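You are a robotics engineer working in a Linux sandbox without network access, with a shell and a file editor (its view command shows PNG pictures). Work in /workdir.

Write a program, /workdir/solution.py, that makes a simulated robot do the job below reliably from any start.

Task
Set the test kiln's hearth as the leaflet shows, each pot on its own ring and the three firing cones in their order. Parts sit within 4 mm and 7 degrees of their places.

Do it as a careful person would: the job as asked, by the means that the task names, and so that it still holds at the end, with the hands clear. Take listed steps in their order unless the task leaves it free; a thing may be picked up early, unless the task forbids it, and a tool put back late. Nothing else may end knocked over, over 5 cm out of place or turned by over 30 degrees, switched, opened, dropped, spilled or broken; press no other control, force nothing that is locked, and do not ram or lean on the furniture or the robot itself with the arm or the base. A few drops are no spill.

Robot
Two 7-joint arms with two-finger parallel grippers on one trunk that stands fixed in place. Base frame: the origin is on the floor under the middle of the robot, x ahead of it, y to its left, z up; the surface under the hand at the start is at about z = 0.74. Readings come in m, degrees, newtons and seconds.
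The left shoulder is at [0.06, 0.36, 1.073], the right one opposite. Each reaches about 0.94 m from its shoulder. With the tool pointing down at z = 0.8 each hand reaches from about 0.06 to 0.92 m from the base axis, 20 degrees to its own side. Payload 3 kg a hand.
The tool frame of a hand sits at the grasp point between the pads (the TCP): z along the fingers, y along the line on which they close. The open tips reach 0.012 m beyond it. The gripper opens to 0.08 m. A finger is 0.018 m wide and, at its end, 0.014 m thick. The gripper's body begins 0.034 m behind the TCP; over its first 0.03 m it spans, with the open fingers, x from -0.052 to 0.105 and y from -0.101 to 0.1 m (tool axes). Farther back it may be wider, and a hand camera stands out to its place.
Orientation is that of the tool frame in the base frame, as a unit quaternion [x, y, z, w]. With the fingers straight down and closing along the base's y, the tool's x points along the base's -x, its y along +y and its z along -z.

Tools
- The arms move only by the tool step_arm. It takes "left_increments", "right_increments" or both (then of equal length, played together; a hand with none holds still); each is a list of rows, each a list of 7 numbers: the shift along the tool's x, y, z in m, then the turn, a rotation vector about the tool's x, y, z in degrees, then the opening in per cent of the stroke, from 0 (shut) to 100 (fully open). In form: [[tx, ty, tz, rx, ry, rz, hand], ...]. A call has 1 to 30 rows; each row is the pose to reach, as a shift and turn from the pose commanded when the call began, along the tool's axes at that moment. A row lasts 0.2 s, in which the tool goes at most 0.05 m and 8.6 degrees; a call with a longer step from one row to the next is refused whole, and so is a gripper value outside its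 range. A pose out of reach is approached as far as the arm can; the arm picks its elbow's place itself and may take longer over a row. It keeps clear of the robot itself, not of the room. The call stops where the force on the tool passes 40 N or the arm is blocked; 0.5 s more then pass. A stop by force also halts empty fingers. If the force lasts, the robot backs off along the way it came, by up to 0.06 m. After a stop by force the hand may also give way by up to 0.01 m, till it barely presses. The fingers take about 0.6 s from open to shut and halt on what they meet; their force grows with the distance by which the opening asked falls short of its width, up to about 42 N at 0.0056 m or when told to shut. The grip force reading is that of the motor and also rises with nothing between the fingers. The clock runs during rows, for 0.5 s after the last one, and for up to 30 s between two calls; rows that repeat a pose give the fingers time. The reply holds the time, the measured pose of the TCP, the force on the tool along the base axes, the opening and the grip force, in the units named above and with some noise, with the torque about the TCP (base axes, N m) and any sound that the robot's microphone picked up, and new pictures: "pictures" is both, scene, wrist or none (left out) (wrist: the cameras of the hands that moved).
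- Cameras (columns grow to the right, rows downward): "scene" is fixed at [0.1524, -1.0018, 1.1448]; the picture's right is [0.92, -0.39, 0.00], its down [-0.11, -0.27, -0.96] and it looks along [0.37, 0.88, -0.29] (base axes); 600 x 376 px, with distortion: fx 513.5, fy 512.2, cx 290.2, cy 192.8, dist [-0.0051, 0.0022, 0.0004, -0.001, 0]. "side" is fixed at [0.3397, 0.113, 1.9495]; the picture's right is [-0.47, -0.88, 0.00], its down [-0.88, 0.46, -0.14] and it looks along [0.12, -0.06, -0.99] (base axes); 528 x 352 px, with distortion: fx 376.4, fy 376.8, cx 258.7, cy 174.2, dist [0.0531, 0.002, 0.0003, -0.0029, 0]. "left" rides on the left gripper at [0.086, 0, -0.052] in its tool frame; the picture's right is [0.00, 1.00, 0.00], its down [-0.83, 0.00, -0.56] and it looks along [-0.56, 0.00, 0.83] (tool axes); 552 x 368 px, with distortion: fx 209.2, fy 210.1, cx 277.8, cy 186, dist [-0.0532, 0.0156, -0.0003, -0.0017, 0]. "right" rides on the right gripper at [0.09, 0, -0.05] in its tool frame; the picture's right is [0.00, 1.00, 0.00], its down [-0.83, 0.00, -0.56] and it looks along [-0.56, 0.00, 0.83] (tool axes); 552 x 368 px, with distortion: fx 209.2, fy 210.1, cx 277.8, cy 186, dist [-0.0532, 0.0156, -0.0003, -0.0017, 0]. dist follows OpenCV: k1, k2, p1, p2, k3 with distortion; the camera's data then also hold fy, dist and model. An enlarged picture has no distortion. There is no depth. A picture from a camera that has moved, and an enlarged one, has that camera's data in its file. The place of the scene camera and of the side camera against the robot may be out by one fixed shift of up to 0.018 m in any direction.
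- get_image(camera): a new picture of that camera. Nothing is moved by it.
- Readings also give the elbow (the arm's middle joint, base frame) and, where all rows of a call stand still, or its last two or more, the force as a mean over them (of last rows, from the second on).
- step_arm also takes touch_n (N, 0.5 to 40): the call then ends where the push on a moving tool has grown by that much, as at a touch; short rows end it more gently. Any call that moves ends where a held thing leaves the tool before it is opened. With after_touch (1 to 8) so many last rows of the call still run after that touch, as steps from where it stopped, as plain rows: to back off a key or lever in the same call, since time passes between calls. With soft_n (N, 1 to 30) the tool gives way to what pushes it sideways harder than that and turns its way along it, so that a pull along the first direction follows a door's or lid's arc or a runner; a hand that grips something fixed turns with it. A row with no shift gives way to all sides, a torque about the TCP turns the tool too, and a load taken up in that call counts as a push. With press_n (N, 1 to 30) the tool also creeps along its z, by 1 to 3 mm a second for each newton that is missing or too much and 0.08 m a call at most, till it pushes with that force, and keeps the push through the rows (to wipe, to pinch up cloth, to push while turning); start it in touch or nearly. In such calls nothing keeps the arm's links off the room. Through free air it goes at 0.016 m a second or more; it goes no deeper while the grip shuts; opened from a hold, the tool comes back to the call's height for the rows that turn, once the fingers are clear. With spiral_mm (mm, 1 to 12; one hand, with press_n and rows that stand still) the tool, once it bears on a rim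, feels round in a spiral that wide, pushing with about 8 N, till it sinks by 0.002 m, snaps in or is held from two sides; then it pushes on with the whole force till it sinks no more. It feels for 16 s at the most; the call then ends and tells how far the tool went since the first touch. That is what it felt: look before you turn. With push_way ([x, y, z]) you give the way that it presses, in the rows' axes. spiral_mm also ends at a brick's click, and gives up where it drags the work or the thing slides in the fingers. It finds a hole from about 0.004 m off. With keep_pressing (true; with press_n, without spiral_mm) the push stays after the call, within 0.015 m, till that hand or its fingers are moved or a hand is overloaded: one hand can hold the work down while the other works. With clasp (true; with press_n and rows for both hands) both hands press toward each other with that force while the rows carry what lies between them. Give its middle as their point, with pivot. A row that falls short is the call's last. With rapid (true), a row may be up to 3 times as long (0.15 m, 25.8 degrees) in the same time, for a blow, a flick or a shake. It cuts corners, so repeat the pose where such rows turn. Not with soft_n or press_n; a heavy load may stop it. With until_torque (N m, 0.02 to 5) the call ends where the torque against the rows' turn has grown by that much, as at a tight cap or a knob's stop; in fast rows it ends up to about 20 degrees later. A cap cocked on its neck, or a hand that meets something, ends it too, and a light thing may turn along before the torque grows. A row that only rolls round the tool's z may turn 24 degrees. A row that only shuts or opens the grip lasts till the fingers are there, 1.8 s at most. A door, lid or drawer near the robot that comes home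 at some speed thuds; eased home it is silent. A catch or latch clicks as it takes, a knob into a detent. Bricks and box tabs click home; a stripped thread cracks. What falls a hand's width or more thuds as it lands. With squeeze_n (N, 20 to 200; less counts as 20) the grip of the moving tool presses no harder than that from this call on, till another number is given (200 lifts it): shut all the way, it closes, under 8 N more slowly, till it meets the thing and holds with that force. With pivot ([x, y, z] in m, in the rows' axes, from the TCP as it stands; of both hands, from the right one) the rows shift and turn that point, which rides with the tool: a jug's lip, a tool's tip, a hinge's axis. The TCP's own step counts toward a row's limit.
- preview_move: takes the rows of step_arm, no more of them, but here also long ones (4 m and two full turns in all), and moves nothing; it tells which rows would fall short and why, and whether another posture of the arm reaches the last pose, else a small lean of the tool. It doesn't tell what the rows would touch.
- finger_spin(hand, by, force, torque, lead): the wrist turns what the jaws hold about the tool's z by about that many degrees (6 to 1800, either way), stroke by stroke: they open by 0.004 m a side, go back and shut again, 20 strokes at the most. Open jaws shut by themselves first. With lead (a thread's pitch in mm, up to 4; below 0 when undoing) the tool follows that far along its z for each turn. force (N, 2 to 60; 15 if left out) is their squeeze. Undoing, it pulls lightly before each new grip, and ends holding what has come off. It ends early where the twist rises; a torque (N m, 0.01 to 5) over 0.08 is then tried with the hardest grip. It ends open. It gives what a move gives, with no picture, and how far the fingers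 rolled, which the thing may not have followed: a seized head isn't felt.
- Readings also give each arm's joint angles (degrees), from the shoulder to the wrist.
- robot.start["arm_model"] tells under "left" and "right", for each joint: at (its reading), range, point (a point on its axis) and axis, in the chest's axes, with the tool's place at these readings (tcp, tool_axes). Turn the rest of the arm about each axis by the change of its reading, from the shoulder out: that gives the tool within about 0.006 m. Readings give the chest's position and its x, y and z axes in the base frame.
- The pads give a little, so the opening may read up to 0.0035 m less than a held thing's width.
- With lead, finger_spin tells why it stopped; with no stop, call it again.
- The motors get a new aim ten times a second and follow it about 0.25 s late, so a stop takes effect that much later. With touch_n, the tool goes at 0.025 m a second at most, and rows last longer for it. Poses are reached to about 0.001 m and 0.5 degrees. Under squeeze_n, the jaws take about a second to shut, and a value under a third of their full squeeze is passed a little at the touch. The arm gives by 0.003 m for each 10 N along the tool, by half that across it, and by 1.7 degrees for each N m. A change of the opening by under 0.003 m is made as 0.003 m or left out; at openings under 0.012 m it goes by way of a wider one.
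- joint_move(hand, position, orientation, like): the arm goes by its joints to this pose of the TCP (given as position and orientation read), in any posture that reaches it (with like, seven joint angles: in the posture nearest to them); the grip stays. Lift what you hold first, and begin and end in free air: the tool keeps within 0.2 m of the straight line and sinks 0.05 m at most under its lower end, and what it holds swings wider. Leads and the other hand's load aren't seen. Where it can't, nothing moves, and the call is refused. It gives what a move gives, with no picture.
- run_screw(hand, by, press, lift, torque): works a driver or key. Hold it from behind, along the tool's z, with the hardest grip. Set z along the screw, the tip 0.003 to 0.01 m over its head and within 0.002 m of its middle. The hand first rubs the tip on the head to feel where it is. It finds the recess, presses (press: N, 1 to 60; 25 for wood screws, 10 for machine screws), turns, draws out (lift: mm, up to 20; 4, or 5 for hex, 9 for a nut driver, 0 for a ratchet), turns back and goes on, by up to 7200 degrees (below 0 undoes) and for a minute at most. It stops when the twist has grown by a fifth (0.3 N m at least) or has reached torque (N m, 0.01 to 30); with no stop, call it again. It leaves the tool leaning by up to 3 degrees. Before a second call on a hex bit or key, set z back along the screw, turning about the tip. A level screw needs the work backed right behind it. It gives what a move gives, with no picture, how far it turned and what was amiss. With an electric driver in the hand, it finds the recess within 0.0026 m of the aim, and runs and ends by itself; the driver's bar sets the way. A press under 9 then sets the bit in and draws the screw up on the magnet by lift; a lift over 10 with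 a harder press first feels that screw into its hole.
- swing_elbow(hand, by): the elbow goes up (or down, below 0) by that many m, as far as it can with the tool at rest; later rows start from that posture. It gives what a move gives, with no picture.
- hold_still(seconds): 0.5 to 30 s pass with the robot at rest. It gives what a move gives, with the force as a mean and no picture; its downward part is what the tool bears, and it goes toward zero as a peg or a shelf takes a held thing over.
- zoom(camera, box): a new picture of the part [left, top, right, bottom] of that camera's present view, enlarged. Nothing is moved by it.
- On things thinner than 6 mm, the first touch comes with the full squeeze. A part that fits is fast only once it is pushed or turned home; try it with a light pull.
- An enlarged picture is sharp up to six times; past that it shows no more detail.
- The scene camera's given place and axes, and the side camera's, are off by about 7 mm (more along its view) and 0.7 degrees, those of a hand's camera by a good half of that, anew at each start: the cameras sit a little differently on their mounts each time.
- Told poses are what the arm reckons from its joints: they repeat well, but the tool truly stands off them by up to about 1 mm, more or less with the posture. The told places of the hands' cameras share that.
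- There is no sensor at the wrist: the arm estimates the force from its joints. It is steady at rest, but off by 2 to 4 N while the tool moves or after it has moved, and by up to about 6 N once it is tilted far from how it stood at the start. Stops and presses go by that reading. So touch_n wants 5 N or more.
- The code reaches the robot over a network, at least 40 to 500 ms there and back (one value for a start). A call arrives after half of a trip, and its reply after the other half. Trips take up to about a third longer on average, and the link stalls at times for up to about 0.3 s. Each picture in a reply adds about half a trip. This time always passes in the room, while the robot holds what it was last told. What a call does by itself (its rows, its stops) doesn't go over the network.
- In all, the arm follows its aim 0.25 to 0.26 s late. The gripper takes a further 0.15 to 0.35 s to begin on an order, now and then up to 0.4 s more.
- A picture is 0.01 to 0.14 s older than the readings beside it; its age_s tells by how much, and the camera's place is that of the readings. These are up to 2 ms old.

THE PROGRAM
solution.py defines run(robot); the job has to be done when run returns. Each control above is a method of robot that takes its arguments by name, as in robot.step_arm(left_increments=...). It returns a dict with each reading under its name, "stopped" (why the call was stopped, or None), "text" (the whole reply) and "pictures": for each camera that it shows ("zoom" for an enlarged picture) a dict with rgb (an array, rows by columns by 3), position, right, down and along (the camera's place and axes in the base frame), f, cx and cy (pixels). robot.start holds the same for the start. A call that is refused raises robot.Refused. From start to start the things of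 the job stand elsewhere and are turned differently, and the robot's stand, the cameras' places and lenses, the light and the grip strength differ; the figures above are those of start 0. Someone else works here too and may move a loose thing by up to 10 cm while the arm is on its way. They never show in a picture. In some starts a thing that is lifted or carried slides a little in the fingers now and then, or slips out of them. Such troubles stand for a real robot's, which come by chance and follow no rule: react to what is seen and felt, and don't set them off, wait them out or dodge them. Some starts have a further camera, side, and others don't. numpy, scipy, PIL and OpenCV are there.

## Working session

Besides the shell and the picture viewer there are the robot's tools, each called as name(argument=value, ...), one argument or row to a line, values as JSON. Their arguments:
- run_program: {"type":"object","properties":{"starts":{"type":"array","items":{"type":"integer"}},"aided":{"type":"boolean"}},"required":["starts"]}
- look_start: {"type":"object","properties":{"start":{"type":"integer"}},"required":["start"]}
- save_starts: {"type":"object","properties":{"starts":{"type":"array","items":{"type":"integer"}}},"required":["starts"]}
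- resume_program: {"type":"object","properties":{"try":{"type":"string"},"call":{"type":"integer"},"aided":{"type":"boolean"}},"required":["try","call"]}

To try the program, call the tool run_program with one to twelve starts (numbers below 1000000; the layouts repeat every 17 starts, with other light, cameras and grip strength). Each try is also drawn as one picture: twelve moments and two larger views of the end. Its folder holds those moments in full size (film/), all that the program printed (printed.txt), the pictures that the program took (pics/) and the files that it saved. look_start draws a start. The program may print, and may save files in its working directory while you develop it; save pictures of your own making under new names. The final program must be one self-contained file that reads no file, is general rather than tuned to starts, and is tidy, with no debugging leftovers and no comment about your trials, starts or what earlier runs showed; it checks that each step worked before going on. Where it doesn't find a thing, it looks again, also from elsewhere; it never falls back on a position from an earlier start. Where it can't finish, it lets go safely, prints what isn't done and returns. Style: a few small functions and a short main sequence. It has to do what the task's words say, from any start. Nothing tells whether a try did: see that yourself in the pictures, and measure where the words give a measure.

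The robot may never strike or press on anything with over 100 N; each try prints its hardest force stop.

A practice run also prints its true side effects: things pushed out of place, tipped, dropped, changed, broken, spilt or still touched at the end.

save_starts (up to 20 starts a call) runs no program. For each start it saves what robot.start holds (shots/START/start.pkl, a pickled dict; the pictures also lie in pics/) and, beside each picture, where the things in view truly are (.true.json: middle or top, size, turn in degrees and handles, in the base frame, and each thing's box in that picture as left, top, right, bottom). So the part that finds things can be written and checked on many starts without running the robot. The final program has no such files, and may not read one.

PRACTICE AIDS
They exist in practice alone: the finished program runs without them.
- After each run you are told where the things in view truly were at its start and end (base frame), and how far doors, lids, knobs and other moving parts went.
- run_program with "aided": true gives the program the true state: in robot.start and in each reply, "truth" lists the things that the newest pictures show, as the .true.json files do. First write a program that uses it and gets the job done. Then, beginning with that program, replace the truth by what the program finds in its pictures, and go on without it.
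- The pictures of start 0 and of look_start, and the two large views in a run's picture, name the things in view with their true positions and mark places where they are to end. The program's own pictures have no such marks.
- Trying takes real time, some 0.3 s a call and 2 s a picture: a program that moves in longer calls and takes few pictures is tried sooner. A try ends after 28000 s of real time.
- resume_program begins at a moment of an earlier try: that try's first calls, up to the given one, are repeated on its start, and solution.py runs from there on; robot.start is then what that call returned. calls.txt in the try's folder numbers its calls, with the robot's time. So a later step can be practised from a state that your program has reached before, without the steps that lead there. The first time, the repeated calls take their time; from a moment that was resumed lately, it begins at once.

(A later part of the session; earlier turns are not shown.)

View /tmp/m.png

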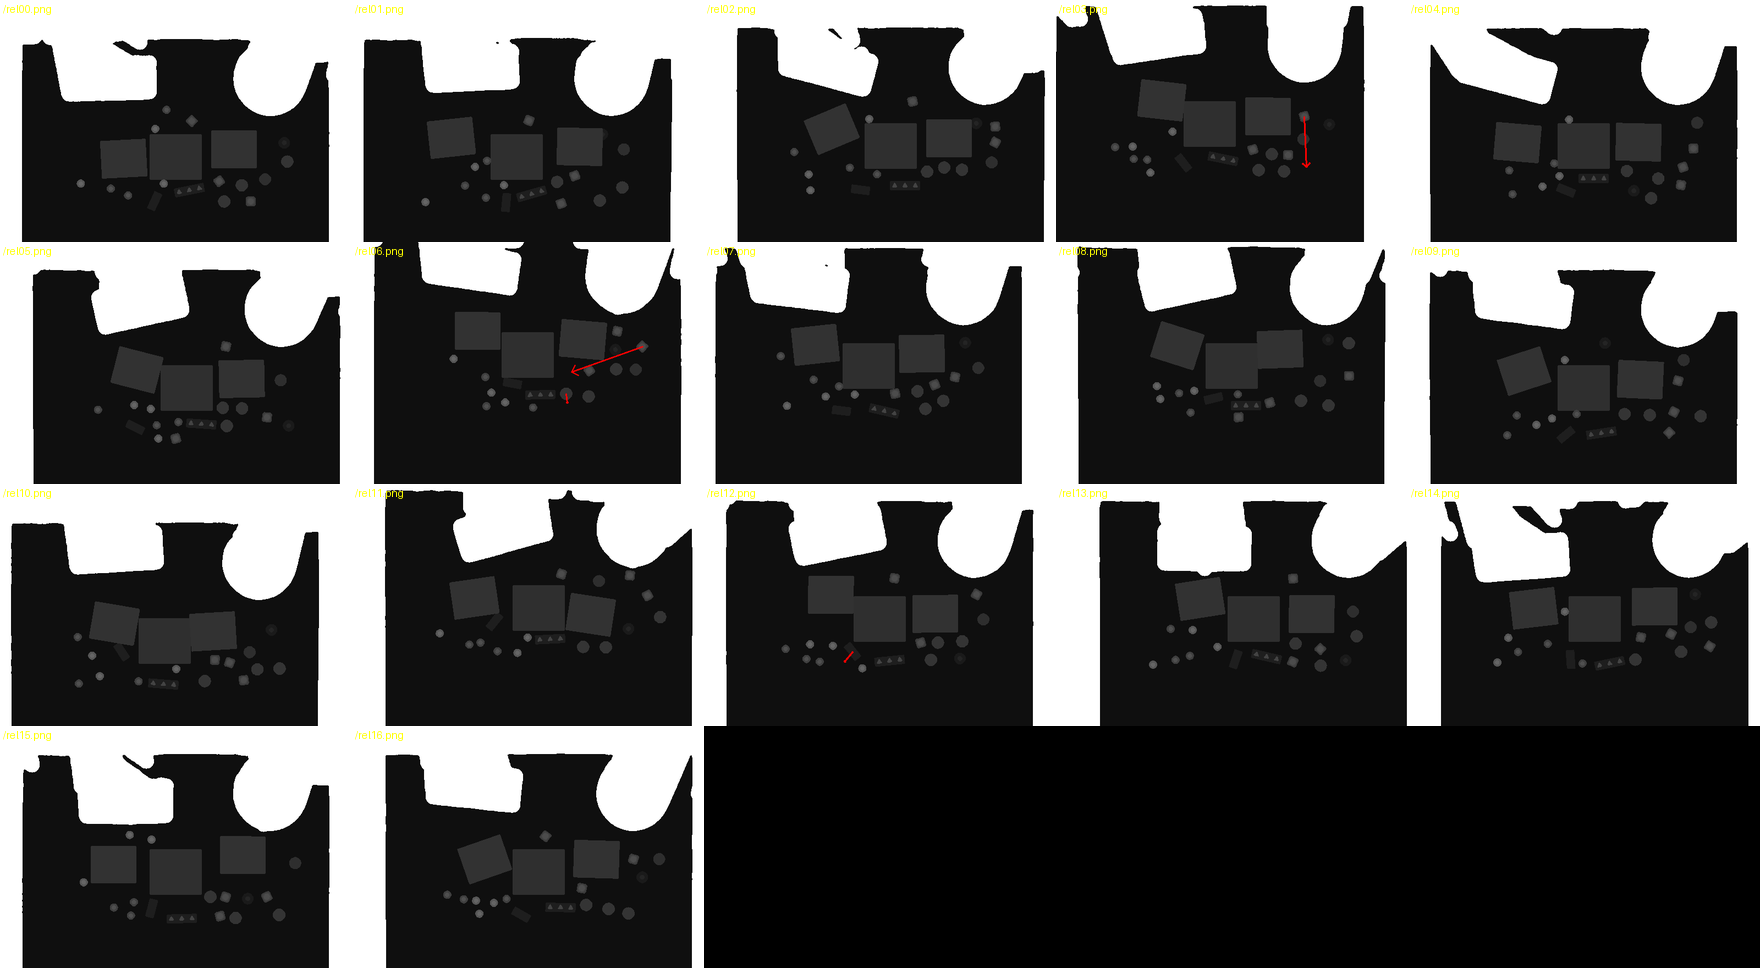

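```bash
cd /workdir; wc -l src/*.py dev/*.py; cat src/a_model.py
```

```text
  172 src/a_model.py
  268 src/b_vision.py
  126 src/c_arm.py
  166 src/d_plan.py
   89 src/e_survey.py
  291 src/f_work.py
   14 src/z_main.py
   58 dev/base.py
   22 dev/cal0.py
   30 dev/cal1.py
   23 dev/col0.py
   11 dev/data.py
   36 dev/e1.py
   37 dev/e2.py
   15 dev/e3.py
   46 dev/load.py
   75 dev/meas.py
   19 dev/meas2.py
   24 dev/mont.py
   14 dev/ov.py
   85 dev/rec.py
   11 dev/t1.py
   25 dev/t10.py
    9 dev/t2.py
   19 dev/t3.py
   14 dev/t4.py
   25 dev/t5.py
   21 dev/t6.py
   22 dev/t7.py
   24 dev/t8.py
   30 dev/t9.py
   10 dev/tools.py
   27 dev/vis0.py
 1858 total
"""Sets the test kiln's hearth: props, pots, shelves, cone holder and cones, in the leaflet's order."""
import itertools
from dataclasses import dataclass, field

import cv2
import numpy as np
from scipy.ndimage import gaussian_filter1d
from scipy.optimize import least_squares
from scipy.spatial.transform import Rotation

MM = 0.001
BENCH = 0.74
UP = np.array([0.0, 0.0, 1.0])


def turn(axis, degrees):
    return Rotation.from_euler(axis, degrees, degrees=True).as_matrix()


def spin(vector):
    return Rotation.from_rotvec(vector).as_matrix()


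def wrap(angle, period=360):
    return (angle + period / 2) % period - period / 2


def compass(count):
    angles = np.arange(count) * 2 * np.pi / count
    return np.c_[np.cos(angles), np.sin(angles)]


def oblong(half_x, half_y):
    return np.array([(half_x, half_y), (-half_x, half_y), (-half_x, -half_y), (half_x, -half_y)], float)


def circle(x, y, radius):
    return (x, y) + radius * compass(32)


def border(x, y, half_x, half_y):
    corners = (x, y) + oblong(half_x, half_y)
    return np.concatenate([np.linspace(a, b, 12, endpoint=False) for a, b in zip(corners, np.roll(corners, -1, 0))])


# ---------------------------------------------------------------- the parts

@dataclass(eq=False)
class Shape:
    """A stack of cross-sections (height, scale of the corners, rounding radius), in mm."""
    sections: list
    corners: np.ndarray = field(default_factory=lambda: np.zeros((1, 2)))
    period: int = 0                                # the turn after which it looks the same; 0 if round
    rims: list = field(default_factory=list)       # edges on its top face
    lines: list = field(default_factory=list)      # lines painted on its top face

    def __post_init__(self):
        ways = compass(48)
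        outermost = self.corners[np.argmax(ways @ self.corners.T, 1)]
        self.loops = MM * np.array([np.c_[scale * outermost + radius * ways, np.full(len(ways), z)]
                                    for z, scale, radius in self.sections])
        self.height = self.loops[-1, 0, 2]
        self.radius = np.linalg.norm(self.loops[..., :2], axis=2).max()

    def section(self, z):
        levels = self.loops[:, 0, 2]
        k = np.clip(np.searchsorted(levels, z), 1, len(levels) - 1)
        share = np.clip((z - levels[k - 1]) / (levels[k] - levels[k - 1]), 0, 1)
        return (1 - share) * self.loops[k - 1, :, :2] + share * self.loops[k, :, :2]


def prop_shape(body):
    return Shape([(0, 0, 15), (body, 0, 15), (body, 0, 6.5), (body + 14, 0, 6.5), (body + 19, 0, 4)])


def slab(half_x, half_y, height, period, rims=(), lines=()):
    return Shape([(0, 1, 0), (height, 1, 0)], oblong(half_x, half_y), period, list(rims), list(lines))


PINS = [(60, 78), (60, -78), (-60, 0)]
BACK_RING, LEFT_RING, RIGHT_RING = RINGS = [(46, 0), (-44, 64), (-44, -64)]
JAR_RING, HOLDER_FRAME = (-22, 50), (0, -40)
CONE_HOLES = [(0, 26), (0, 0), (0, -26)]
RACK_HOLES = [(0, 46.8), (0, 0), (0, -46.8)]
CONE_FOOT = 5 * MM

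RING_LINES = [circle(*ring, 25.2) for ring in RINGS]
SHELF_RIMS = [circle(*pin, 8) for pin in PINS] + [border(0, 0, 82, 100)]
HEARTH = slab(100, 114, 40, 360, lines=RING_LINES)
MIDDLE_SHELF = slab(82, 100, 8, 360, SHELF_RIMS, RING_LINES)
TOP_SHELF = slab(82, 100, 8, 360, SHELF_RIMS, [circle(*JAR_RING, 25.2), border(*HOLDER_FRAME, 19.45, 41.4)])
HOLDER = slab(16, 39, 18, 180, [circle(*hole, 9.64) for hole in CONE_HOLES] + [border(0, 0, 16, 39)])
RACK = slab(17, 65, 18, 180, [circle(*hole, 10.2) for hole in RACK_HOLES] + [border(0, 0, 17, 65)])
STAND = slab(41, 50, 35, 180)
TALL_PROP, SHORT_PROP = prop_shape(88), prop_shape(60)
BOTTLE = Shape([(0, 12.5, 6), (42, 12.5, 6), (53, 6.2, 7.2), (64, 0, 8.3), (70, 0, 8.3), (75, 0, 10.3), (76, 0, 10.3)], oblong(1, 1), 90)
CUP = Shape([(0, 0, 18), (10, 0, 22), (22, 0, 24), (46, 0, 24.7)], rims=[circle(0, 0, 24.7), circle(0, 0, 20.7)])
JAR = Shape([(0, 0, 18.5), (12, 0, 23.8), (28, 0, 23.8), (38, 0, 20)], rims=[circle(0, 0, 17)])
LID = Shape([(0, 0, 15), (7, 0, 15), (7, 0, 22.8), (11, 0, 22.8), (13, 0, 7.2), (26, 0, 7.2)])
CONE = Shape([(0, 9, 0), (60, 3.4, 0)], compass(3), 120)

# Log colour against the bench's blue: (red - green, green - blue, brightness), then the spread of each.
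COLOURS = {
    'bench': ((0.00, 0.00, -0.1), (0.05, 0.05, 0.45)),
    'white': ((0.22, 0.22, 0.2), (0.04, 0.04, 0.60)),
    'brick': ((0.29, 0.30, 0.4), (0.04, 0.04, 0.45)),
    'tan': ((0.31, 0.39, 0.0), (0.06, 0.06, 0.50)),
    'brown': ((0.57, 0.58, -0.5), (0.10, 0.13, 0.45)),
    'black': ((0.50, 0.30, -1.35), (0.12, 0.11, 0.28)),
    'shade': ((0.35, 0.12, -1.9), (0.25, 0.12, 0.25)),
    'green': ((-0.09, 0.42, -0.25), (0.08, 0.12, 0.55)),
    'blue': ((-0.17, -0.22, -0.5), (0.07, 0.07, 0.50)),
    'red': ((1.10, 0.45, -1.0), (0.22, 0.15, 0.55)),
    'yellow': ((0.44, 1.00, -0.5), (0.12, 0.25, 0.65)),
    'pink': ((0.62, 0.13, -0.15), (0.12, 0.07, 0.40)),
}
ALSO_LOOKS = {'tan': {'brick': 0.6}, 'brick': {'tan': 0.6}, 'white': {'brick': 0.3}, 'black': {'shade': 0.8},
              'brown': {'black': 0.4, 'shade': 0.4}, 'red': {'shade': 0.5, 'black': 0.2}, 'yellow': {'shade': 0.4}}


@dataclass(eq=False)
class Pose:
    at: np.ndarray = None
    axes: np.ndarray = field(default_factory=lambda: np.eye(3))

    def __matmul__(self, other):
        return Pose(self.world(other.at), self.axes @ other.axes)

    def __add__(self, shift):
        return Pose(self.at + shift, self.axes)

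    def inverse(self):
        return Pose(-self.at @ self.axes, self.axes.T)

    def world(self, points):
        return self.at + points @ self.axes.T

    @property
    def yaw(self):
        return np.degrees(np.arctan2(self.axes[1, 0], self.axes[0, 0]))


@dataclass(eq=False)
class Thing(Pose):
    """A part; its place is the middle of its underside."""
    name: str = ''
    shape: Shape = None
    colour: str = ''

    @property
    def middle(self):
        return self.spot((0, 0), self.shape.height / 2)

    def spot(self, xy, z=None):
        """A point given in mm on its top face (or at the height z), in the base frame."""
        return self.world(np.array([xy[0] * MM, xy[1] * MM, self.shape.height if z is None else z]))

    def moved(self, pose):
        return Thing(pose.at, pose.axes, self.name, self.shape, self.colour)

    def set(self, pose):
        self.at, self.axes = pose.at, pose.axes


def part(name, shape, colour):
    return Thing(name=name, shape=shape, colour=colour)


def turned(axis, degrees):
    return Pose(np.zeros(3), turn(axis, degrees))
```

```bash
cd /workdir; cat src/b_vision.py
```

```text
# ---------------------------------------------------------------- seeing

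class View:
    """A hand camera's picture. mount holds that camera's shift and turn, and its arm's offset, for all its views."""

    def __init__(self, picture, mount, hand_parts):
        self.picture, self.mount, self.hand_parts = picture, mount, hand_parts
        u, _, v = np.linalg.svd(np.array([picture['right'], picture['down'], picture['along']], float).T)
        self.told_axes = u @ v
        self.rgb = cv2.GaussianBlur(picture['rgb'].astype(np.float32), (0, 0), 0.7)
        self.likeness = {}

    @property
    def eye(self):
        return self.picture['position'] + self.told_axes @ self.mount[:3] + self.mount[6:]

    def project(self, points):
        local = (points - self.eye) @ (self.told_axes @ spin(self.mount[3:6]))
        x, y = (np.clip(local[..., k] / np.maximum(local[..., 2], 1e-3), -4, 4) for k in (0, 1))
        k1, k2, p1, p2, _ = self.picture.get('dist', [0] * 5)
        r = np.minimum(x * x + y * y, 3)
        gain = 1 + k1 * r + k2 * r * r
        x, y = x * gain + 2 * p1 * x * y + p2 * (r + 2 * x * x), y * gain + p1 * (r + 2 * y * y) + 2 * p2 * x * y
        f = self.picture['f']
        return np.stack([self.picture['cx'] + f * x, self.picture['cy'] + self.picture.get('fy', f) * y], -1)

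    def scale(self, point):
        """Pixels per metre at that point."""
        return self.picture['f'] / max((point - self.eye) @ self.told_axes[:, 2], 0.02)

    def clear(self, things=()):
        """1 where neither the hand nor one of these things is in the way."""
        mask = np.ones(self.rgb.shape[:2], np.float32)
        for solid in self.hand_parts + [thing.world(pair) for thing in things for pair in frusta(thing.shape)]:
            cv2.fillConvexPoly(mask, cv2.convexHull(self.project(solid).round().astype(np.int32)), 0)
        return cv2.erode(mask, np.ones((3, 3)))

    def like(self, colour):
        """How likely each pixel is to have that colour."""
        if not self.likeness:
            r, g, b = np.log(self.rgb + 12).transpose(2, 0, 1)
            tone = np.dstack([r - g, g - b, (r + g + b) / 3])
            blueness = -tone[..., 0] - tone[..., 1]
            bench = np.abs(blueness - np.percentile(blueness, 92)) < 0.05
            tone -= np.median(tone[bench], 0)
            odds = {name: np.exp(-0.5 * (((tone - mean) / spread) ** 2).sum(2)) for name, (mean, spread) in COLOURS.items()}
            total = sum(odds.values()) + 1e-3
            for name, value in odds.items():
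                value = value + sum(weight * odds[other] for other, weight in ALSO_LOOKS.get(name, {}).items())
                self.likeness[name] = (value / total).astype(np.float32)
            line = cv2.morphologyEx(g, cv2.MORPH_BLACKHAT, np.ones((7, 7)))
            self.likeness['line'] = np.clip(line / 0.15, 0, 1)
            self.tone = tone
        return self.likeness[colour]


def frusta(shape):
    return [np.r_[low, high] for low, high in zip(shape.loops, shape.loops[1:])]


def sample(image, pixels):
    return cv2.remap(image, pixels.astype(np.float32), None, cv2.INTER_LINEAR)


def plan_view(views, masks, colour, grid, z):
    """The views laid over each other on the plane at height z: the colour's summed likeness and the number of views."""
    points = np.dstack([grid, np.full(grid.shape[:2], z)])
    total = sum(sample(np.dstack([view.like(colour) * mask, mask]), view.project(points)) for view, mask in zip(views, masks))
    return total[..., 0], total[..., 1]


def stencils(thing, z, yaw, cell):
    """Patterns (colour, sign, cells) that the thing leaves in the plan view at its own height z."""
    shape = thing.shape
    half = int((shape.radius + 0.012) / cell)

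    def drawn(loops, width):
        cells = np.zeros((2 * half + 1,) * 2, np.float32)
        for loop in loops:
            corners = [(16 * (half + (loop @ turn('z', yaw)[:2, :2].T)[:, ::-1] / cell)).round().astype(np.int32)]
            cv2.polylines(cells, corners, True, 1, width, shift=4) if width else cv2.fillPoly(cells, corners, 1, shift=4)
        return cells
    inside = drawn([shape.section(z)], 0)
    around = cv2.dilate(inside, cv2.getStructuringElement(cv2.MORPH_ELLIPSE, (int(0.016 / cell) | 1,) * 2)) - inside
    if shape in (HOLDER, RACK):
        holes = drawn([MM * rim for rim in shape.rims[:3]], 0)
        return [(thing.colour, 1, inside - holes), (thing.colour, -0.5, around), (thing.colour, -0.5, holes)]
    patterns = [(thing.colour, 1, inside), (thing.colour, -0.7, around)]
    if shape.lines:
        patterns += [('line', 2, drawn([MM * line for line in shape.lines], 2)), ('line', -2, inside)]
    return patterns


def search(thing, views, centre, span, known=(), cell=0.003):
    """The places within span of centre where the thing would best explain the views' colours, with their scores."""
    shape = thing.shape
    margin = int((shape.radius + 0.012) / cell)
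    xs, ys = (centre[k] + cell * np.arange(-n, n + 1) for k, n in enumerate((np.array(span) / cell).astype(int) + margin))
    grid = np.stack(np.meshgrid(xs, ys, indexing='ij'), -1)
    masks = [view.clear(known) for view in views]
    levels = [shape.height] if shape.period >= 180 else shape.height * np.array([0.08, 0.3, 0.5, 0.72, 0.94])
    colours = [thing.colour] + ['line'] * bool(shape.lines)
    plans = {(colour, z): plan_view(views, masks, colour, grid, centre[2] + z) for colour in colours for z in levels}
    yaws = {360: range(-45, 46, 3), 180: range(-90, 90, 6), 120: range(0, 120, 30), 90: range(0, 90, 15)}.get(shape.period, [0])
    places = grid[margin:-margin, margin:-margin]
    places = np.dstack([places, np.full(places.shape[:2], centre[2])])
    scores = np.zeros((len(yaws), *places.shape[:2]))
    for (k, yaw), z in itertools.product(enumerate(yaws), levels):
        for colour, sign, cells in stencils(thing, z, yaw, cell):
            likeness, seen = (cv2.matchTemplate(layer, cells / cells.sum(), cv2.TM_CCORR) for layer in plans[colour, z])
            scores[k] += sign * likeness / (seen + 0.15) / len(levels)
    for other in known:
        scores[:, gaps(places + 0.003 * UP, other) < 0.006] = -1
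    found = []
    while len(found) < 5 and scores.max() > (0.45 * found[0][0] if found else 0.03):
        k, i, j = np.unravel_index(scores.argmax(), scores.shape)
        found.append((scores[k, i, j], thing.moved(Pose(places[i, j], turn('z', yaws[k])))))
        scores[:, np.linalg.norm(places - places[i, j], axis=2) < 0.016] = -1
    return found


def find(thing, views, centre, span, known=()):
    """Sets the thing to the place near centre where colours and edges show it. Returns whether there is one."""
    best = 0
    for score, guess in search(thing, views, centre, span, known):
        share = fit(guess, views, (5, 5, 0, 0, 0, 10 * bool(thing.shape.period)), known)
        if share > 0.5 and share + 0.7 * score > best:
            best = share + 0.7 * score
            thing.set(guess)
    return best


def gaps(points, thing):
    """How far each point is from the thing and from the space under it."""
    local = (points - thing.at) @ thing.axes
    corner = np.abs(thing.shape.loops[..., :2]).max((0, 1))
    if thing.shape.period >= 180:
        aside = np.linalg.norm(np.maximum(np.abs(local[..., :2]) - corner, 0), axis=-1)
    else:
        aside = np.maximum(np.linalg.norm(local[..., :2], axis=-1) - thing.shape.radius, 0)
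    return np.hypot(aside, np.maximum(local[..., 2] - thing.shape.height, 0))


def outline(thing, view):
    """Points of the thing (in its own frame) that lie on its silhouette, with the picture's normals there."""
    solids = frusta(thing.shape)
    step = min(view.scale(thing.at) * 0.002 * (1 + 20 * thing.shape.radius), 25)
    hulls, points, normals, owners = [], [], [], []
    for k, solid in enumerate(solids):
        pixels = view.project(thing.world(solid)).astype(np.float32)
        order = cv2.convexHull(pixels, returnPoints=False)[:, 0]
        order = np.r_[order, order[0]]
        hulls.append(pixels[order])
        sides = np.diff(hulls[-1], axis=0)
        run = np.r_[0, np.cumsum(np.linalg.norm(sides, axis=1))]
        stops = np.arange(step / 2, run[-1], step)
        side = sides[np.searchsorted(run, stops) - 1]
        points.append(np.stack([np.interp(stops, run, solid[order, axis]) for axis in range(3)], 1))
        normals.append(np.c_[side[:, 1], -side[:, 0]] / np.linalg.norm(side, axis=1)[:, None])
        owners += [k] * len(stops)
    points, normals = np.concatenate(points), np.concatenate(normals)
    pixels = view.project(thing.world(points)) + 0.5 * normals
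    shown = [all(k == owner or cv2.pointPolygonTest(hull, tuple(pixel), False) < 0 for k, hull in enumerate(hulls))
             for pixel, owner in zip(pixels, owners)]
    return points[shown], normals[shown]


def features(thing, view):
    """Silhouette, rims and painted lines: points in the thing's frame, normals in the picture, and which are lines."""
    shape = thing.shape
    found = [] if shape.period >= 180 else [(*outline(thing, view), False)]
    for loops, painted in ((shape.rims, False), (shape.lines, True)):
        for loop in loops:
            points = np.c_[MM * loop, np.full(len(loop), shape.height)]
            pixels = view.project(thing.world(points))
            along = np.roll(pixels, -1, 0) - np.roll(pixels, 1, 0)
            found.append((points, np.c_[along[:, 1], -along[:, 0]] / (np.linalg.norm(along, axis=1)[:, None] + 1e-9), painted))
    return (np.concatenate([f[0] for f in found]), np.concatenate([f[1] for f in found]),
            np.concatenate([np.full(len(f[0]), f[2]) for f in found]))


class Trace:
    """How strongly the picture shows an edge or a line at each offset across each of a thing's features."""

    def __init__(self, thing, view, mask, reach):
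        points, normals, painted = features(thing, view)
        pixels = view.project(thing.world(points))
        seen = sample(mask, pixels[None])[0] > 0.99
        self.view, self.points, self.normals, self.pixels = view, points[seen], normals[seen], pixels[seen]
        self.scale = view.scale(thing.world(points.mean(0)))
        self.offsets = np.arange(-1, 1.001, 1 / 40) * (reach + 4 / self.scale)
        self.strength = np.zeros((seen.sum(), len(self.offsets)))
        if seen.any():
            colours = sample(view.rgb, self.pixels[:, None] + self.scale * self.offsets[:, None] * self.normals[:, None])
            pitch = self.offsets[1] - self.offsets[0]
            blur = max(0.8 / self.scale, reach / 12)
            slope = gaussian_filter1d(colours, blur / pitch, axis=1, order=1) * blur / pitch
            grey = slope.mean(2, keepdims=True)
            edge = np.linalg.norm(grey + 2.5 * (slope - grey), axis=2)
            blur = max(blur, 0.0007) / pitch
            line = gaussian_filter1d(colours[..., 1], blur, axis=1) - gaussian_filter1d(colours[..., 1], 2.5 * blur, axis=1)
            contrast = np.where(painted[seen, None], np.maximum(-line, 0), edge) / (colours.mean((1, 2))[:, None] + 30)
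            self.strength = contrast / (contrast + 0.05)

    def shifts(self, thing):
        """How far each feature has moved across itself, in metres, if the thing is there."""
        return ((self.view.project(thing.world(self.points)) - self.pixels) * self.normals).sum(1) / self.scale

    def score(self, shifts):
        index = np.rint((shifts - self.offsets[0]) / (self.offsets[1] - self.offsets[0])).astype(int)
        return self.strength[np.arange(len(self.points)), np.clip(index, 0, len(self.offsets) - 1)].sum(-1)

    def peaks(self):
        """The offset of the strongest near edge of each feature, and its strength."""
        rows = np.arange(len(self.points))
        crest = (self.strength > np.roll(self.strength, 1, 1)) & (self.strength >= np.roll(self.strength, -1, 1))
        merit = (self.strength * crest * np.exp(-2 * (self.offsets / self.offsets[-1]) ** 2))[:, 1:-1]
        k = merit.argmax(1) + 1
        before, top, after = (self.strength[rows, k + j] for j in (-1, 0, 1))
        between = np.clip(0.5 * (before - after) / np.minimum(before - 2 * top + after, -1e-9), -1, 1)
        return self.offsets[k] + between * (self.offsets[1] - self.offsets[0]), top * crest[rows, k]


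def nudged(thing, twist, frame):
    """The thing after a small shift and turn in that frame."""
    return thing.moved(frame @ Pose(twist[:3], spin(twist[3:])) @ frame.inverse() @ thing)


def fit(thing, views, play, known=(), frame=None):
    """Lays the thing's edges on those in the views. play bounds the shift (mm) and turn (degrees) about the
    frame's axes. Returns the share of its features that were found."""
    frame = frame or Pose(thing.at)
    play = np.r_[MM * np.array(play[:3], float), np.radians(play[3:])]
    masks = [view.clear([other for other in known if hides(other, thing, view)]) for view in views]
    draws = np.random.default_rng(0).uniform(-1, 1, (3000, 6))
    state, share = np.zeros(6), 0
    for width in (1, 0.3, 0.1, 0, 0, 0):
        here = nudged(thing, state * play, frame)
        reach = max(1.2 * width * (play[:3].max() + play[3:].max() * thing.shape.radius), 0.001)
        traces = [trace for trace in (Trace(here, view, mask, reach) for view, mask in zip(views, masks)) if len(trace.points)]
        if sum(len(trace.points) for trace in traces) < 12:
            return 0
        slopes = [np.array([trace.shifts(nudged(thing, (state + 0.01 * unit) * play, frame)) for unit in np.eye(6)]) / 0.01
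                  for trace in traces]
        if width:
            tries = width * draws
            scores = sum(trace.score(tries @ slope) for trace, slope in zip(traces, slopes))
            state = state + tries[np.argmax(scores * (1 - 0.03 * ((state + tries) ** 2 * (play > 0)).sum(1)))]
            continue
        offsets, strength = (np.concatenate(part) for part in zip(*(trace.peaks() for trace in traces)))
        noise = np.concatenate([np.full(len(trace.points), 0.0002 + 0.3 / trace.scale) for trace in traces])
        slope, step = np.concatenate(slopes, 1).T / noise[:, None], np.zeros(6)
        for _ in range(5):
            misfit = offsets / noise - slope @ step
            weights = strength / (1 + misfit ** 2)
            step = np.linalg.solve(slope.T * weights @ slope + 4 * np.eye(6), slope.T * weights @ (offsets / noise) - 4 * state)
        state, share = state + step, np.mean((np.abs(misfit) < 2) & (strength > 0.2))
    thing.set(nudged(thing, state * play, frame))
    return share


def hides(other, thing, view):
    """Whether the other thing may stand between the camera and the thing."""
    nearer = np.linalg.norm((other.at - view.eye)[:2]) < np.linalg.norm((thing.at - view.eye)[:2]) + 0.02
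    return other.at[2] > thing.at[2] + thing.shape.height - 0.015 or (
        nearer and other.at[2] + other.shape.height > thing.at[2] + 0.02)
```

```bash
cd /workdir; cat src/c_arm.py src/d_plan.py
```

```text
# ---------------------------------------------------------------- moving

DOWN = np.diag([-1.0, 1.0, -1.0])
SIDES = {'left': 1, 'right': -1}
WIDE_OPEN = 0.08


class Trouble(Exception):
    """A step did not work."""


def pointing(at, yaw=0, lean=0):
    """A tool pose with the fingers down, turned by yaw and leaning toward that yaw."""
    return Pose(np.array(at, float), turn('z', yaw) @ turn('y', -lean) @ DOWN)


def block(xs, ys, zs):
    return MM * np.array(list(itertools.product(xs, ys, zs)), float)


def hand_outline(opening):
    """Convex solids in the tool frame that cover what a hand's camera sees of its own hand."""
    half = opening / 2 / MM
    solids = [block((-30, 30), (-104, 104), (-44, -34))]
    for s in (1, -1):
        solids.append(block((-10, 10), (s * (half - 1), s * (half + 16)), (-7, 13)))
        solids.append(np.r_[block((-11, 11), (s * (half + 3), s * (half + 18)), [-6]),
                            block((-13, 13), (s * half, s * (half + 29)), (-36, -22))])
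    return solids


class Arm:
    def __init__(self, robot, side):
        self.robot, self.side, self.sign = robot, side, SIDES[side]
        self.reading = robot.start
        self.shoulder = np.array(robot.start['chest position']) + robot.start['arm_model'][side]['point'][0]
        self.grip = WIDE_OPEN
        self.mount = np.zeros(9)
        camera, back = robot.start['pictures'][side], self.pose.inverse()
        self.camera = dict(camera, position=back.world(np.array(camera['position'])),
                           **{key: back.axes @ camera[key] for key in ('right', 'down', 'along')})

    @property
    def pose(self):
        return Pose(self.reading[self.side + '_position'] + self.mount[6:],
                    Rotation.from_quat(self.reading[self.side + '_orientation']).as_matrix())

    @property
    def opening(self):
        return self.reading[self.side + '_opening']

    def bearing(self, at):
        return np.degrees(np.arctan2(*(at - self.shoulder)[1::-1]))

    def wrist(self, pose):
        """Where the wrist joint is when the arm reaches out to this pose."""
        along = pose.axes[:, 2]
        flange = pose.at - 0.207 * along
        outward = flange - self.shoulder - (flange - self.shoulder) @ along * along
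        return flange - 0.088 * outward / np.linalg.norm(outward)

    def stretch(self, pose):
        """The distance from shoulder to wrist; the straight arm measures 0.719 m."""
        return np.linalg.norm(self.wrist(pose) - self.shoulder)

    def unwound(self, pose):
        """The pose as (x, y, z, tilt about x, tilt about y, yaw), the yaw counted within the wrist's range."""
        axis = np.cross(pose.axes[:, 2], UP)
        tilt = axis * np.arctan2(np.linalg.norm(axis), -pose.axes[2, 2]) / (np.linalg.norm(axis) + 1e-12)
        ahead = spin(-tilt) @ -pose.axes[:, 0]
        middle = self.bearing(pose.at) - 45
        return np.r_[pose.at, np.degrees(tilt[:2]), middle + wrap(np.degrees(np.arctan2(ahead[1], ahead[0])) - middle)]

    def between(self, start, end, step):
        """Poses from start to end, at most step (m) apart and turning the way that the wrist allows."""
        a, b = self.unwound(start), self.unwound(end)
        count = int(max(np.linalg.norm((b - a)[:3]) / step, (np.linalg.norm((b - a)[3:5]) + abs(b - a)[5]) / min(7, 300 * step)))
        return [Pose(x[:3], spin(np.r_[np.radians(x[3:5]), 0]) @ turn('z', x[5]) @ DOWN) for x in np.linspace(a, b, count + 2)[1:]]

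    def rows(self, poses, grips):
        steps = [self.pose.inverse() @ pose for pose in poses]
        return {self.side + '_increments': [
            [*step.at.tolist(), *Rotation.from_matrix(step.axes).as_rotvec(degrees=True).tolist(), min(float(grip) / 0.0008, 100)]
            for step, grip in zip(steps, grips)]}

    def follow(self, poses, grips, **options):
        """Runs through the poses, one a row. Returns why it stopped early, or None."""
        for first in range(0, len(poses), 24):
            self.grip = grips[first:first + 24][-1]
            self.reading = self.robot.step_arm(**self.rows(poses[first:first + 24], grips[first:]), **options)
            if self.reading['stopped']:
                return self.reading['stopped']
        return None

    def move(self, *stops, grip=None, step=0.04, **options):
        """Goes in straight lines through the stops."""
        path = [self.pose]
        for stop in stops:
            path += self.between(path[-1], stop, step)
        return self.follow(path[1:] + path[-1:], [self.grip if grip is None else grip] * len(path), **options)

    def set_grip(self, opening, **options):
        return self.follow([self.pose] * 3, [opening] * 3, **options)

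    def can_reach(self, *stops):
        path = [self.pose]
        for stop in stops:
            path += self.between(path[-1], stop, 0.04)[::-12][::-1]
        try:
            return 'short' not in self.robot.preview_move(**self.rows(path[1:], [self.grip] * len(path)))['text']
        except self.robot.Refused:
            return True

    def look(self, at=None, radius=None):
        """A picture from this hand; enlarged, if given a place and the radius to be shown around it."""
        hand = [self.pose.world(solid) for solid in hand_outline(self.opening)]
        if at is None:
            return View(self.robot.get_image(camera=self.side)['pictures'][self.side], self.mount, hand)
        own, local = View(self.camera, self.mount, []), self.pose.inverse().world(at)
        size = np.array(self.camera['rgb'].shape[1::-1])
        half = size / 2 * np.clip(2 * radius * own.scale(local) / size[1], 1 / 6, 1)
        middle = np.clip(own.project(local), half, size - half)
        box = [int(edge) for edge in np.r_[middle - half, middle + half]]
        return View(self.robot.zoom(camera=self.side, box=box)['pictures']['zoom'], self.mount, hand)


# ---------------------------------------------------------------- keeping clear

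CELL, CORNER, CELLS = 0.0025, np.array([0.05, -1.0]), (560, 800)
MARGINS = {0.003: np.inf, 0.006: 4, 0.010: 2, 0.016: 1}           # the cost of coming that close to something


def shell(xs, ys, zs):
    points = block(xs, ys, zs)
    return points[((points == points.min(0)) | (points == points.max(0))).any(1)]


BALL = np.array([(*(np.cos(rise) * way), np.sin(rise)) for rise in np.radians([-80, -60, -40, -20, 0]) for way in compass(14)])
PALM = np.r_[shell((-26, -13, 0, 13, 26), range(-90, 91, 9), (-34, -48, -62, -78, -95)),
             block((-24, -12, 0, 12, 24), (-101, 101), (-40, -52, -66, -80)),
             shell((-53, -40), (-16, -5, 5, 16), (-42, -55, -70)),
             block(range(36, 80, 9), (-6, 6), [-50]),
             shell(range(76, 117, 10), (-19, -6, 6, 19), range(-78, -35, 14)),
             [(*(0.058 * way), z) for way in compass(28) for z in np.arange(-0.26, -0.115, 0.02)]]


def finger_points(opening):
    half = opening / 2 / MM
    return np.concatenate([block((-9, -3, 3, 9), s * (half + np.array(ys)), [z]) for s in (1, -1) for z, ys in (
        (12, (0, 7, 14)), (4, (0, 15)), (-4, (0, 16)), (-12, (6, 21)), (-20, (10, 19, 27)), (-28, (10, 27)))])


def arm_points(arm, pose):
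    """Points on the palm, the wrist and the underside of the forearm."""
    wrist = arm.wrist(pose)
    line = (arm.shoulder - wrist) / arm.stretch(pose)
    along = min((arm.stretch(pose) ** 2 + 0.393 ** 2 - 0.327 ** 2) / (2 * arm.stretch(pose)), 0.393)
    upward = (UP - line[2] * line) / np.linalg.norm(line[:2])
    forearm = np.linspace(wrist, wrist + along * line + np.sqrt(0.393 ** 2 - along ** 2) * upward, 14)[:9]
    return np.r_[pose.world(PALM), (forearm[:, None] + 0.065 * BALL).reshape(-1, 3)]


def disc(radius, cell=CELL):
    return cv2.getStructuringElement(cv2.MORPH_ELLIPSE, (2 * round(radius / cell) + 1,) * 2)


class Relief:
    """The heights of the room and of the things in it, widened by each of the margins."""

    def __init__(self, room, things):
        heights = np.zeros(CELLS, np.float32)
        for solid in sorted((thing.world(pair) for thing in things for pair in frusta(thing.shape)), key=lambda s: s[:, 2].max()):
            corners = (16 * (solid[:, :2] - CORNER)[:, ::-1] / CELL).round().astype(np.int32)
            cv2.fillConvexPoly(heights, cv2.convexHull(corners), solid[:, 2].max(), shift=4)
        self.widened = {margin: cv2.dilate(np.maximum(heights, room), disc(margin - CELL / 2)) for margin in MARGINS}

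    def depth(self, points, margin):
        """How far the deepest of the points lies under the relief."""
        i, j = np.clip(np.rint((points[:, :2] - CORNER) / CELL), 0, np.array(CELLS) - 1).astype(int).T
        return (self.widened[margin][i, j] - points[:, 2]).max()

    def cost(self, arm, pose, opening):
        """How awkward the pose is for the arm; infinite if it is out of reach or touches something."""
        stretch, wound = arm.stretch(pose), arm.unwound(pose)
        twist = abs(wound[5] - arm.bearing(pose.at) + 45) + 0.6 * min(np.linalg.norm(wound[3:5]), 45)
        if stretch > 0.712 or twist > 155:
            return np.inf
        body, fingers = arm_points(arm, pose), pose.world(finger_points(opening))
        cost = 100 * max(stretch - 0.68, 0) + 2 * max(stretch - 0.5, 0) + 0.03 * max(twist - 110, 0) + 0.002 * twist
        for points, headroom in ((body, 1), (fingers, 0)):
            cost += next((price for margin, price in MARGINS.items() if self.depth(points, margin) > -headroom * margin - 0.001), 0)
        return cost


# ---------------------------------------------------------------- choosing grasps

@dataclass
class Grip:
    tips: float            # height of the finger tips on the part
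    width: float           # of the part there
    spare: float           # how much wider the fingers open to take it
    yaws: tuple = (0,)     # of the hand against the part
    force: float = 200
    engages: float = 0     # over this last stretch it slides onto a pin or into a hole


GRIPS = {
    TALL_PROP: Grip(0.066, 0.030, 0.022, engages=0.012),
    SHORT_PROP: Grip(0.038, 0.030, 0.022, engages=0.011),
    BOTTLE: Grip(0.062, 0.0206, 0.022, tuple(range(0, 90, 15))),
    CUP: Grip(0.028, 0.049, 0.018),
    JAR: Grip(0.012, 0.0476, 0.018),
    LID: Grip(0.0135, 0.0144, 0.022, engages=0.007),
    HOLDER: Grip(0.005, 0.032, 0.018, (90,)),
    CONE: Grip(0.027, 0.0097, 0.012, (90, 270), 20, engages=0.013),
}


@dataclass
class Plan:
    cost: float
    arm: Arm
    pick: Pose             # the tool in the part's frame when it is taken
    place: Pose            # the tool in the goal's frame when it is let go


def holding(grip, yaw, lean):
    """The tool in the part's frame, with the middle of the pads on the part's axis."""
    tool = pointing((0, 0, grip.tips + 0.0085 * (np.cos(np.radians(lean)) + abs(np.sin(np.radians(lean))))), yaw, lean)
    return tool + -0.0035 * tool.axes[:, 2]


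def plans(arms, relief, thing, goal):
    """The ways to take the thing and set it on the goal, best first."""
    grip, found = GRIPS[thing.shape], []
    alike = [turned('z', angle) for angle in range(0, 360, thing.shape.period or 15)]
    for arm, yaw, lean in itertools.product(arms, grip.yaws, (0, 8, 16, 24, 32, 40, -12, -24, -36)):
        holds = [turn_ @ holding(grip, yaw, lean) for turn_ in alike]
        ends = []
        for where, spare in ((thing, grip.spare), (goal, 0.012)):
            costs = [relief.cost(arm, where @ hold, grip.width + spare) for hold in holds]
            ends.append((min(costs), holds[np.argmin(costs)]))
        cost = ends[0][0] + ends[1][0] + 0.08 * abs(lean) + 0.5 * (lean < 0)
        if cost < np.inf:
            found.append(Plan(cost, arm, ends[0][1], ends[1][1]))
    return sorted(found, key=lambda plan: plan.cost)


TIPPED = 21                # the shelf is levered up by this angle before the fingers shut on its edge


def shelf_holding(side, slant, offset, bite=0.022):
    """The tool in a shelf's frame: level, on the edge at that side, slanting away from the robot."""
    axes = turn('x', -90 * side) @ turn('y', -slant) @ DOWN
    return Pose(np.array([offset, side * (0.1 - bite), 0.004]) - 0.012 * axes[:, 2], axes)


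def levering(shelf, side, hold):
    """Tool poses and openings that bring one finger under the shelf's edge and lever it up on its stand."""
    pivot, edge = Pose(np.array([0, -0.05 * side, 0])), Pose(np.array([0, 0.1 * side, 0]))
    path = []
    for lifted, slope, opening, back in ((0, 42, 0.072, 0.045), (0, 42, 0.072, 0), (3, 38, 0.06, 0), (9, 33, 0.045, 0),
                                         (15, 28, 0.03, 0), (TIPPED, TIPPED + 1, 0.016, 0)):
        tipped = shelf @ pivot @ turned('x', side * lifted) @ pivot.inverse()
        tool = hold + (0, -0.007 * side, opening / 2 - 0.004) + -back * hold.axes[:, 2]
        path.append((tipped @ edge @ turned('x', side * (slope - lifted)) @ edge.inverse() @ tool, opening))
    return path


@dataclass
class ShelfPlan:
    cost: float
    arm: Arm
    hold: Pose             # the tool in the shelf's frame
    lane: np.ndarray       # points that the hand and the shelf sweep over


def shelf_plans(arm, relief, shelf, goal):
    """The ways to take the shelf by its outer edge and lay it on the goal, best first."""
    found = []
    for slant, offset in itertools.product((0, 10, 18, 26, 34), (-0.008, 0.004, 0.016)):
        hold = shelf_holding(arm.sign, slant, offset)
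        path = levering(shelf, arm.sign, hold) + [(goal @ hold + -back * (goal @ hold).axes[:, 2], 0.016) for back in (0, 0.035)]
        costs = [relief.cost(arm, pose, opening) for pose, opening in path]
        cost = max(costs[:-2]) + max(costs[-2:]) + 0.1 * slant + 50 * abs(offset - 0.004)
        if cost < np.inf:
            swept = [np.r_[arm_points(arm, pose), pose.world(finger_points(opening))] for pose, opening in path]
            plate = shelf.world(block(range(-87, 88, 6), range(-110, 111, 10), [-25]))
            found.append(ShelfPlan(cost, arm, hold, np.concatenate(swept + [plate])))
    return sorted(found, key=lambda plan: plan.cost)
```

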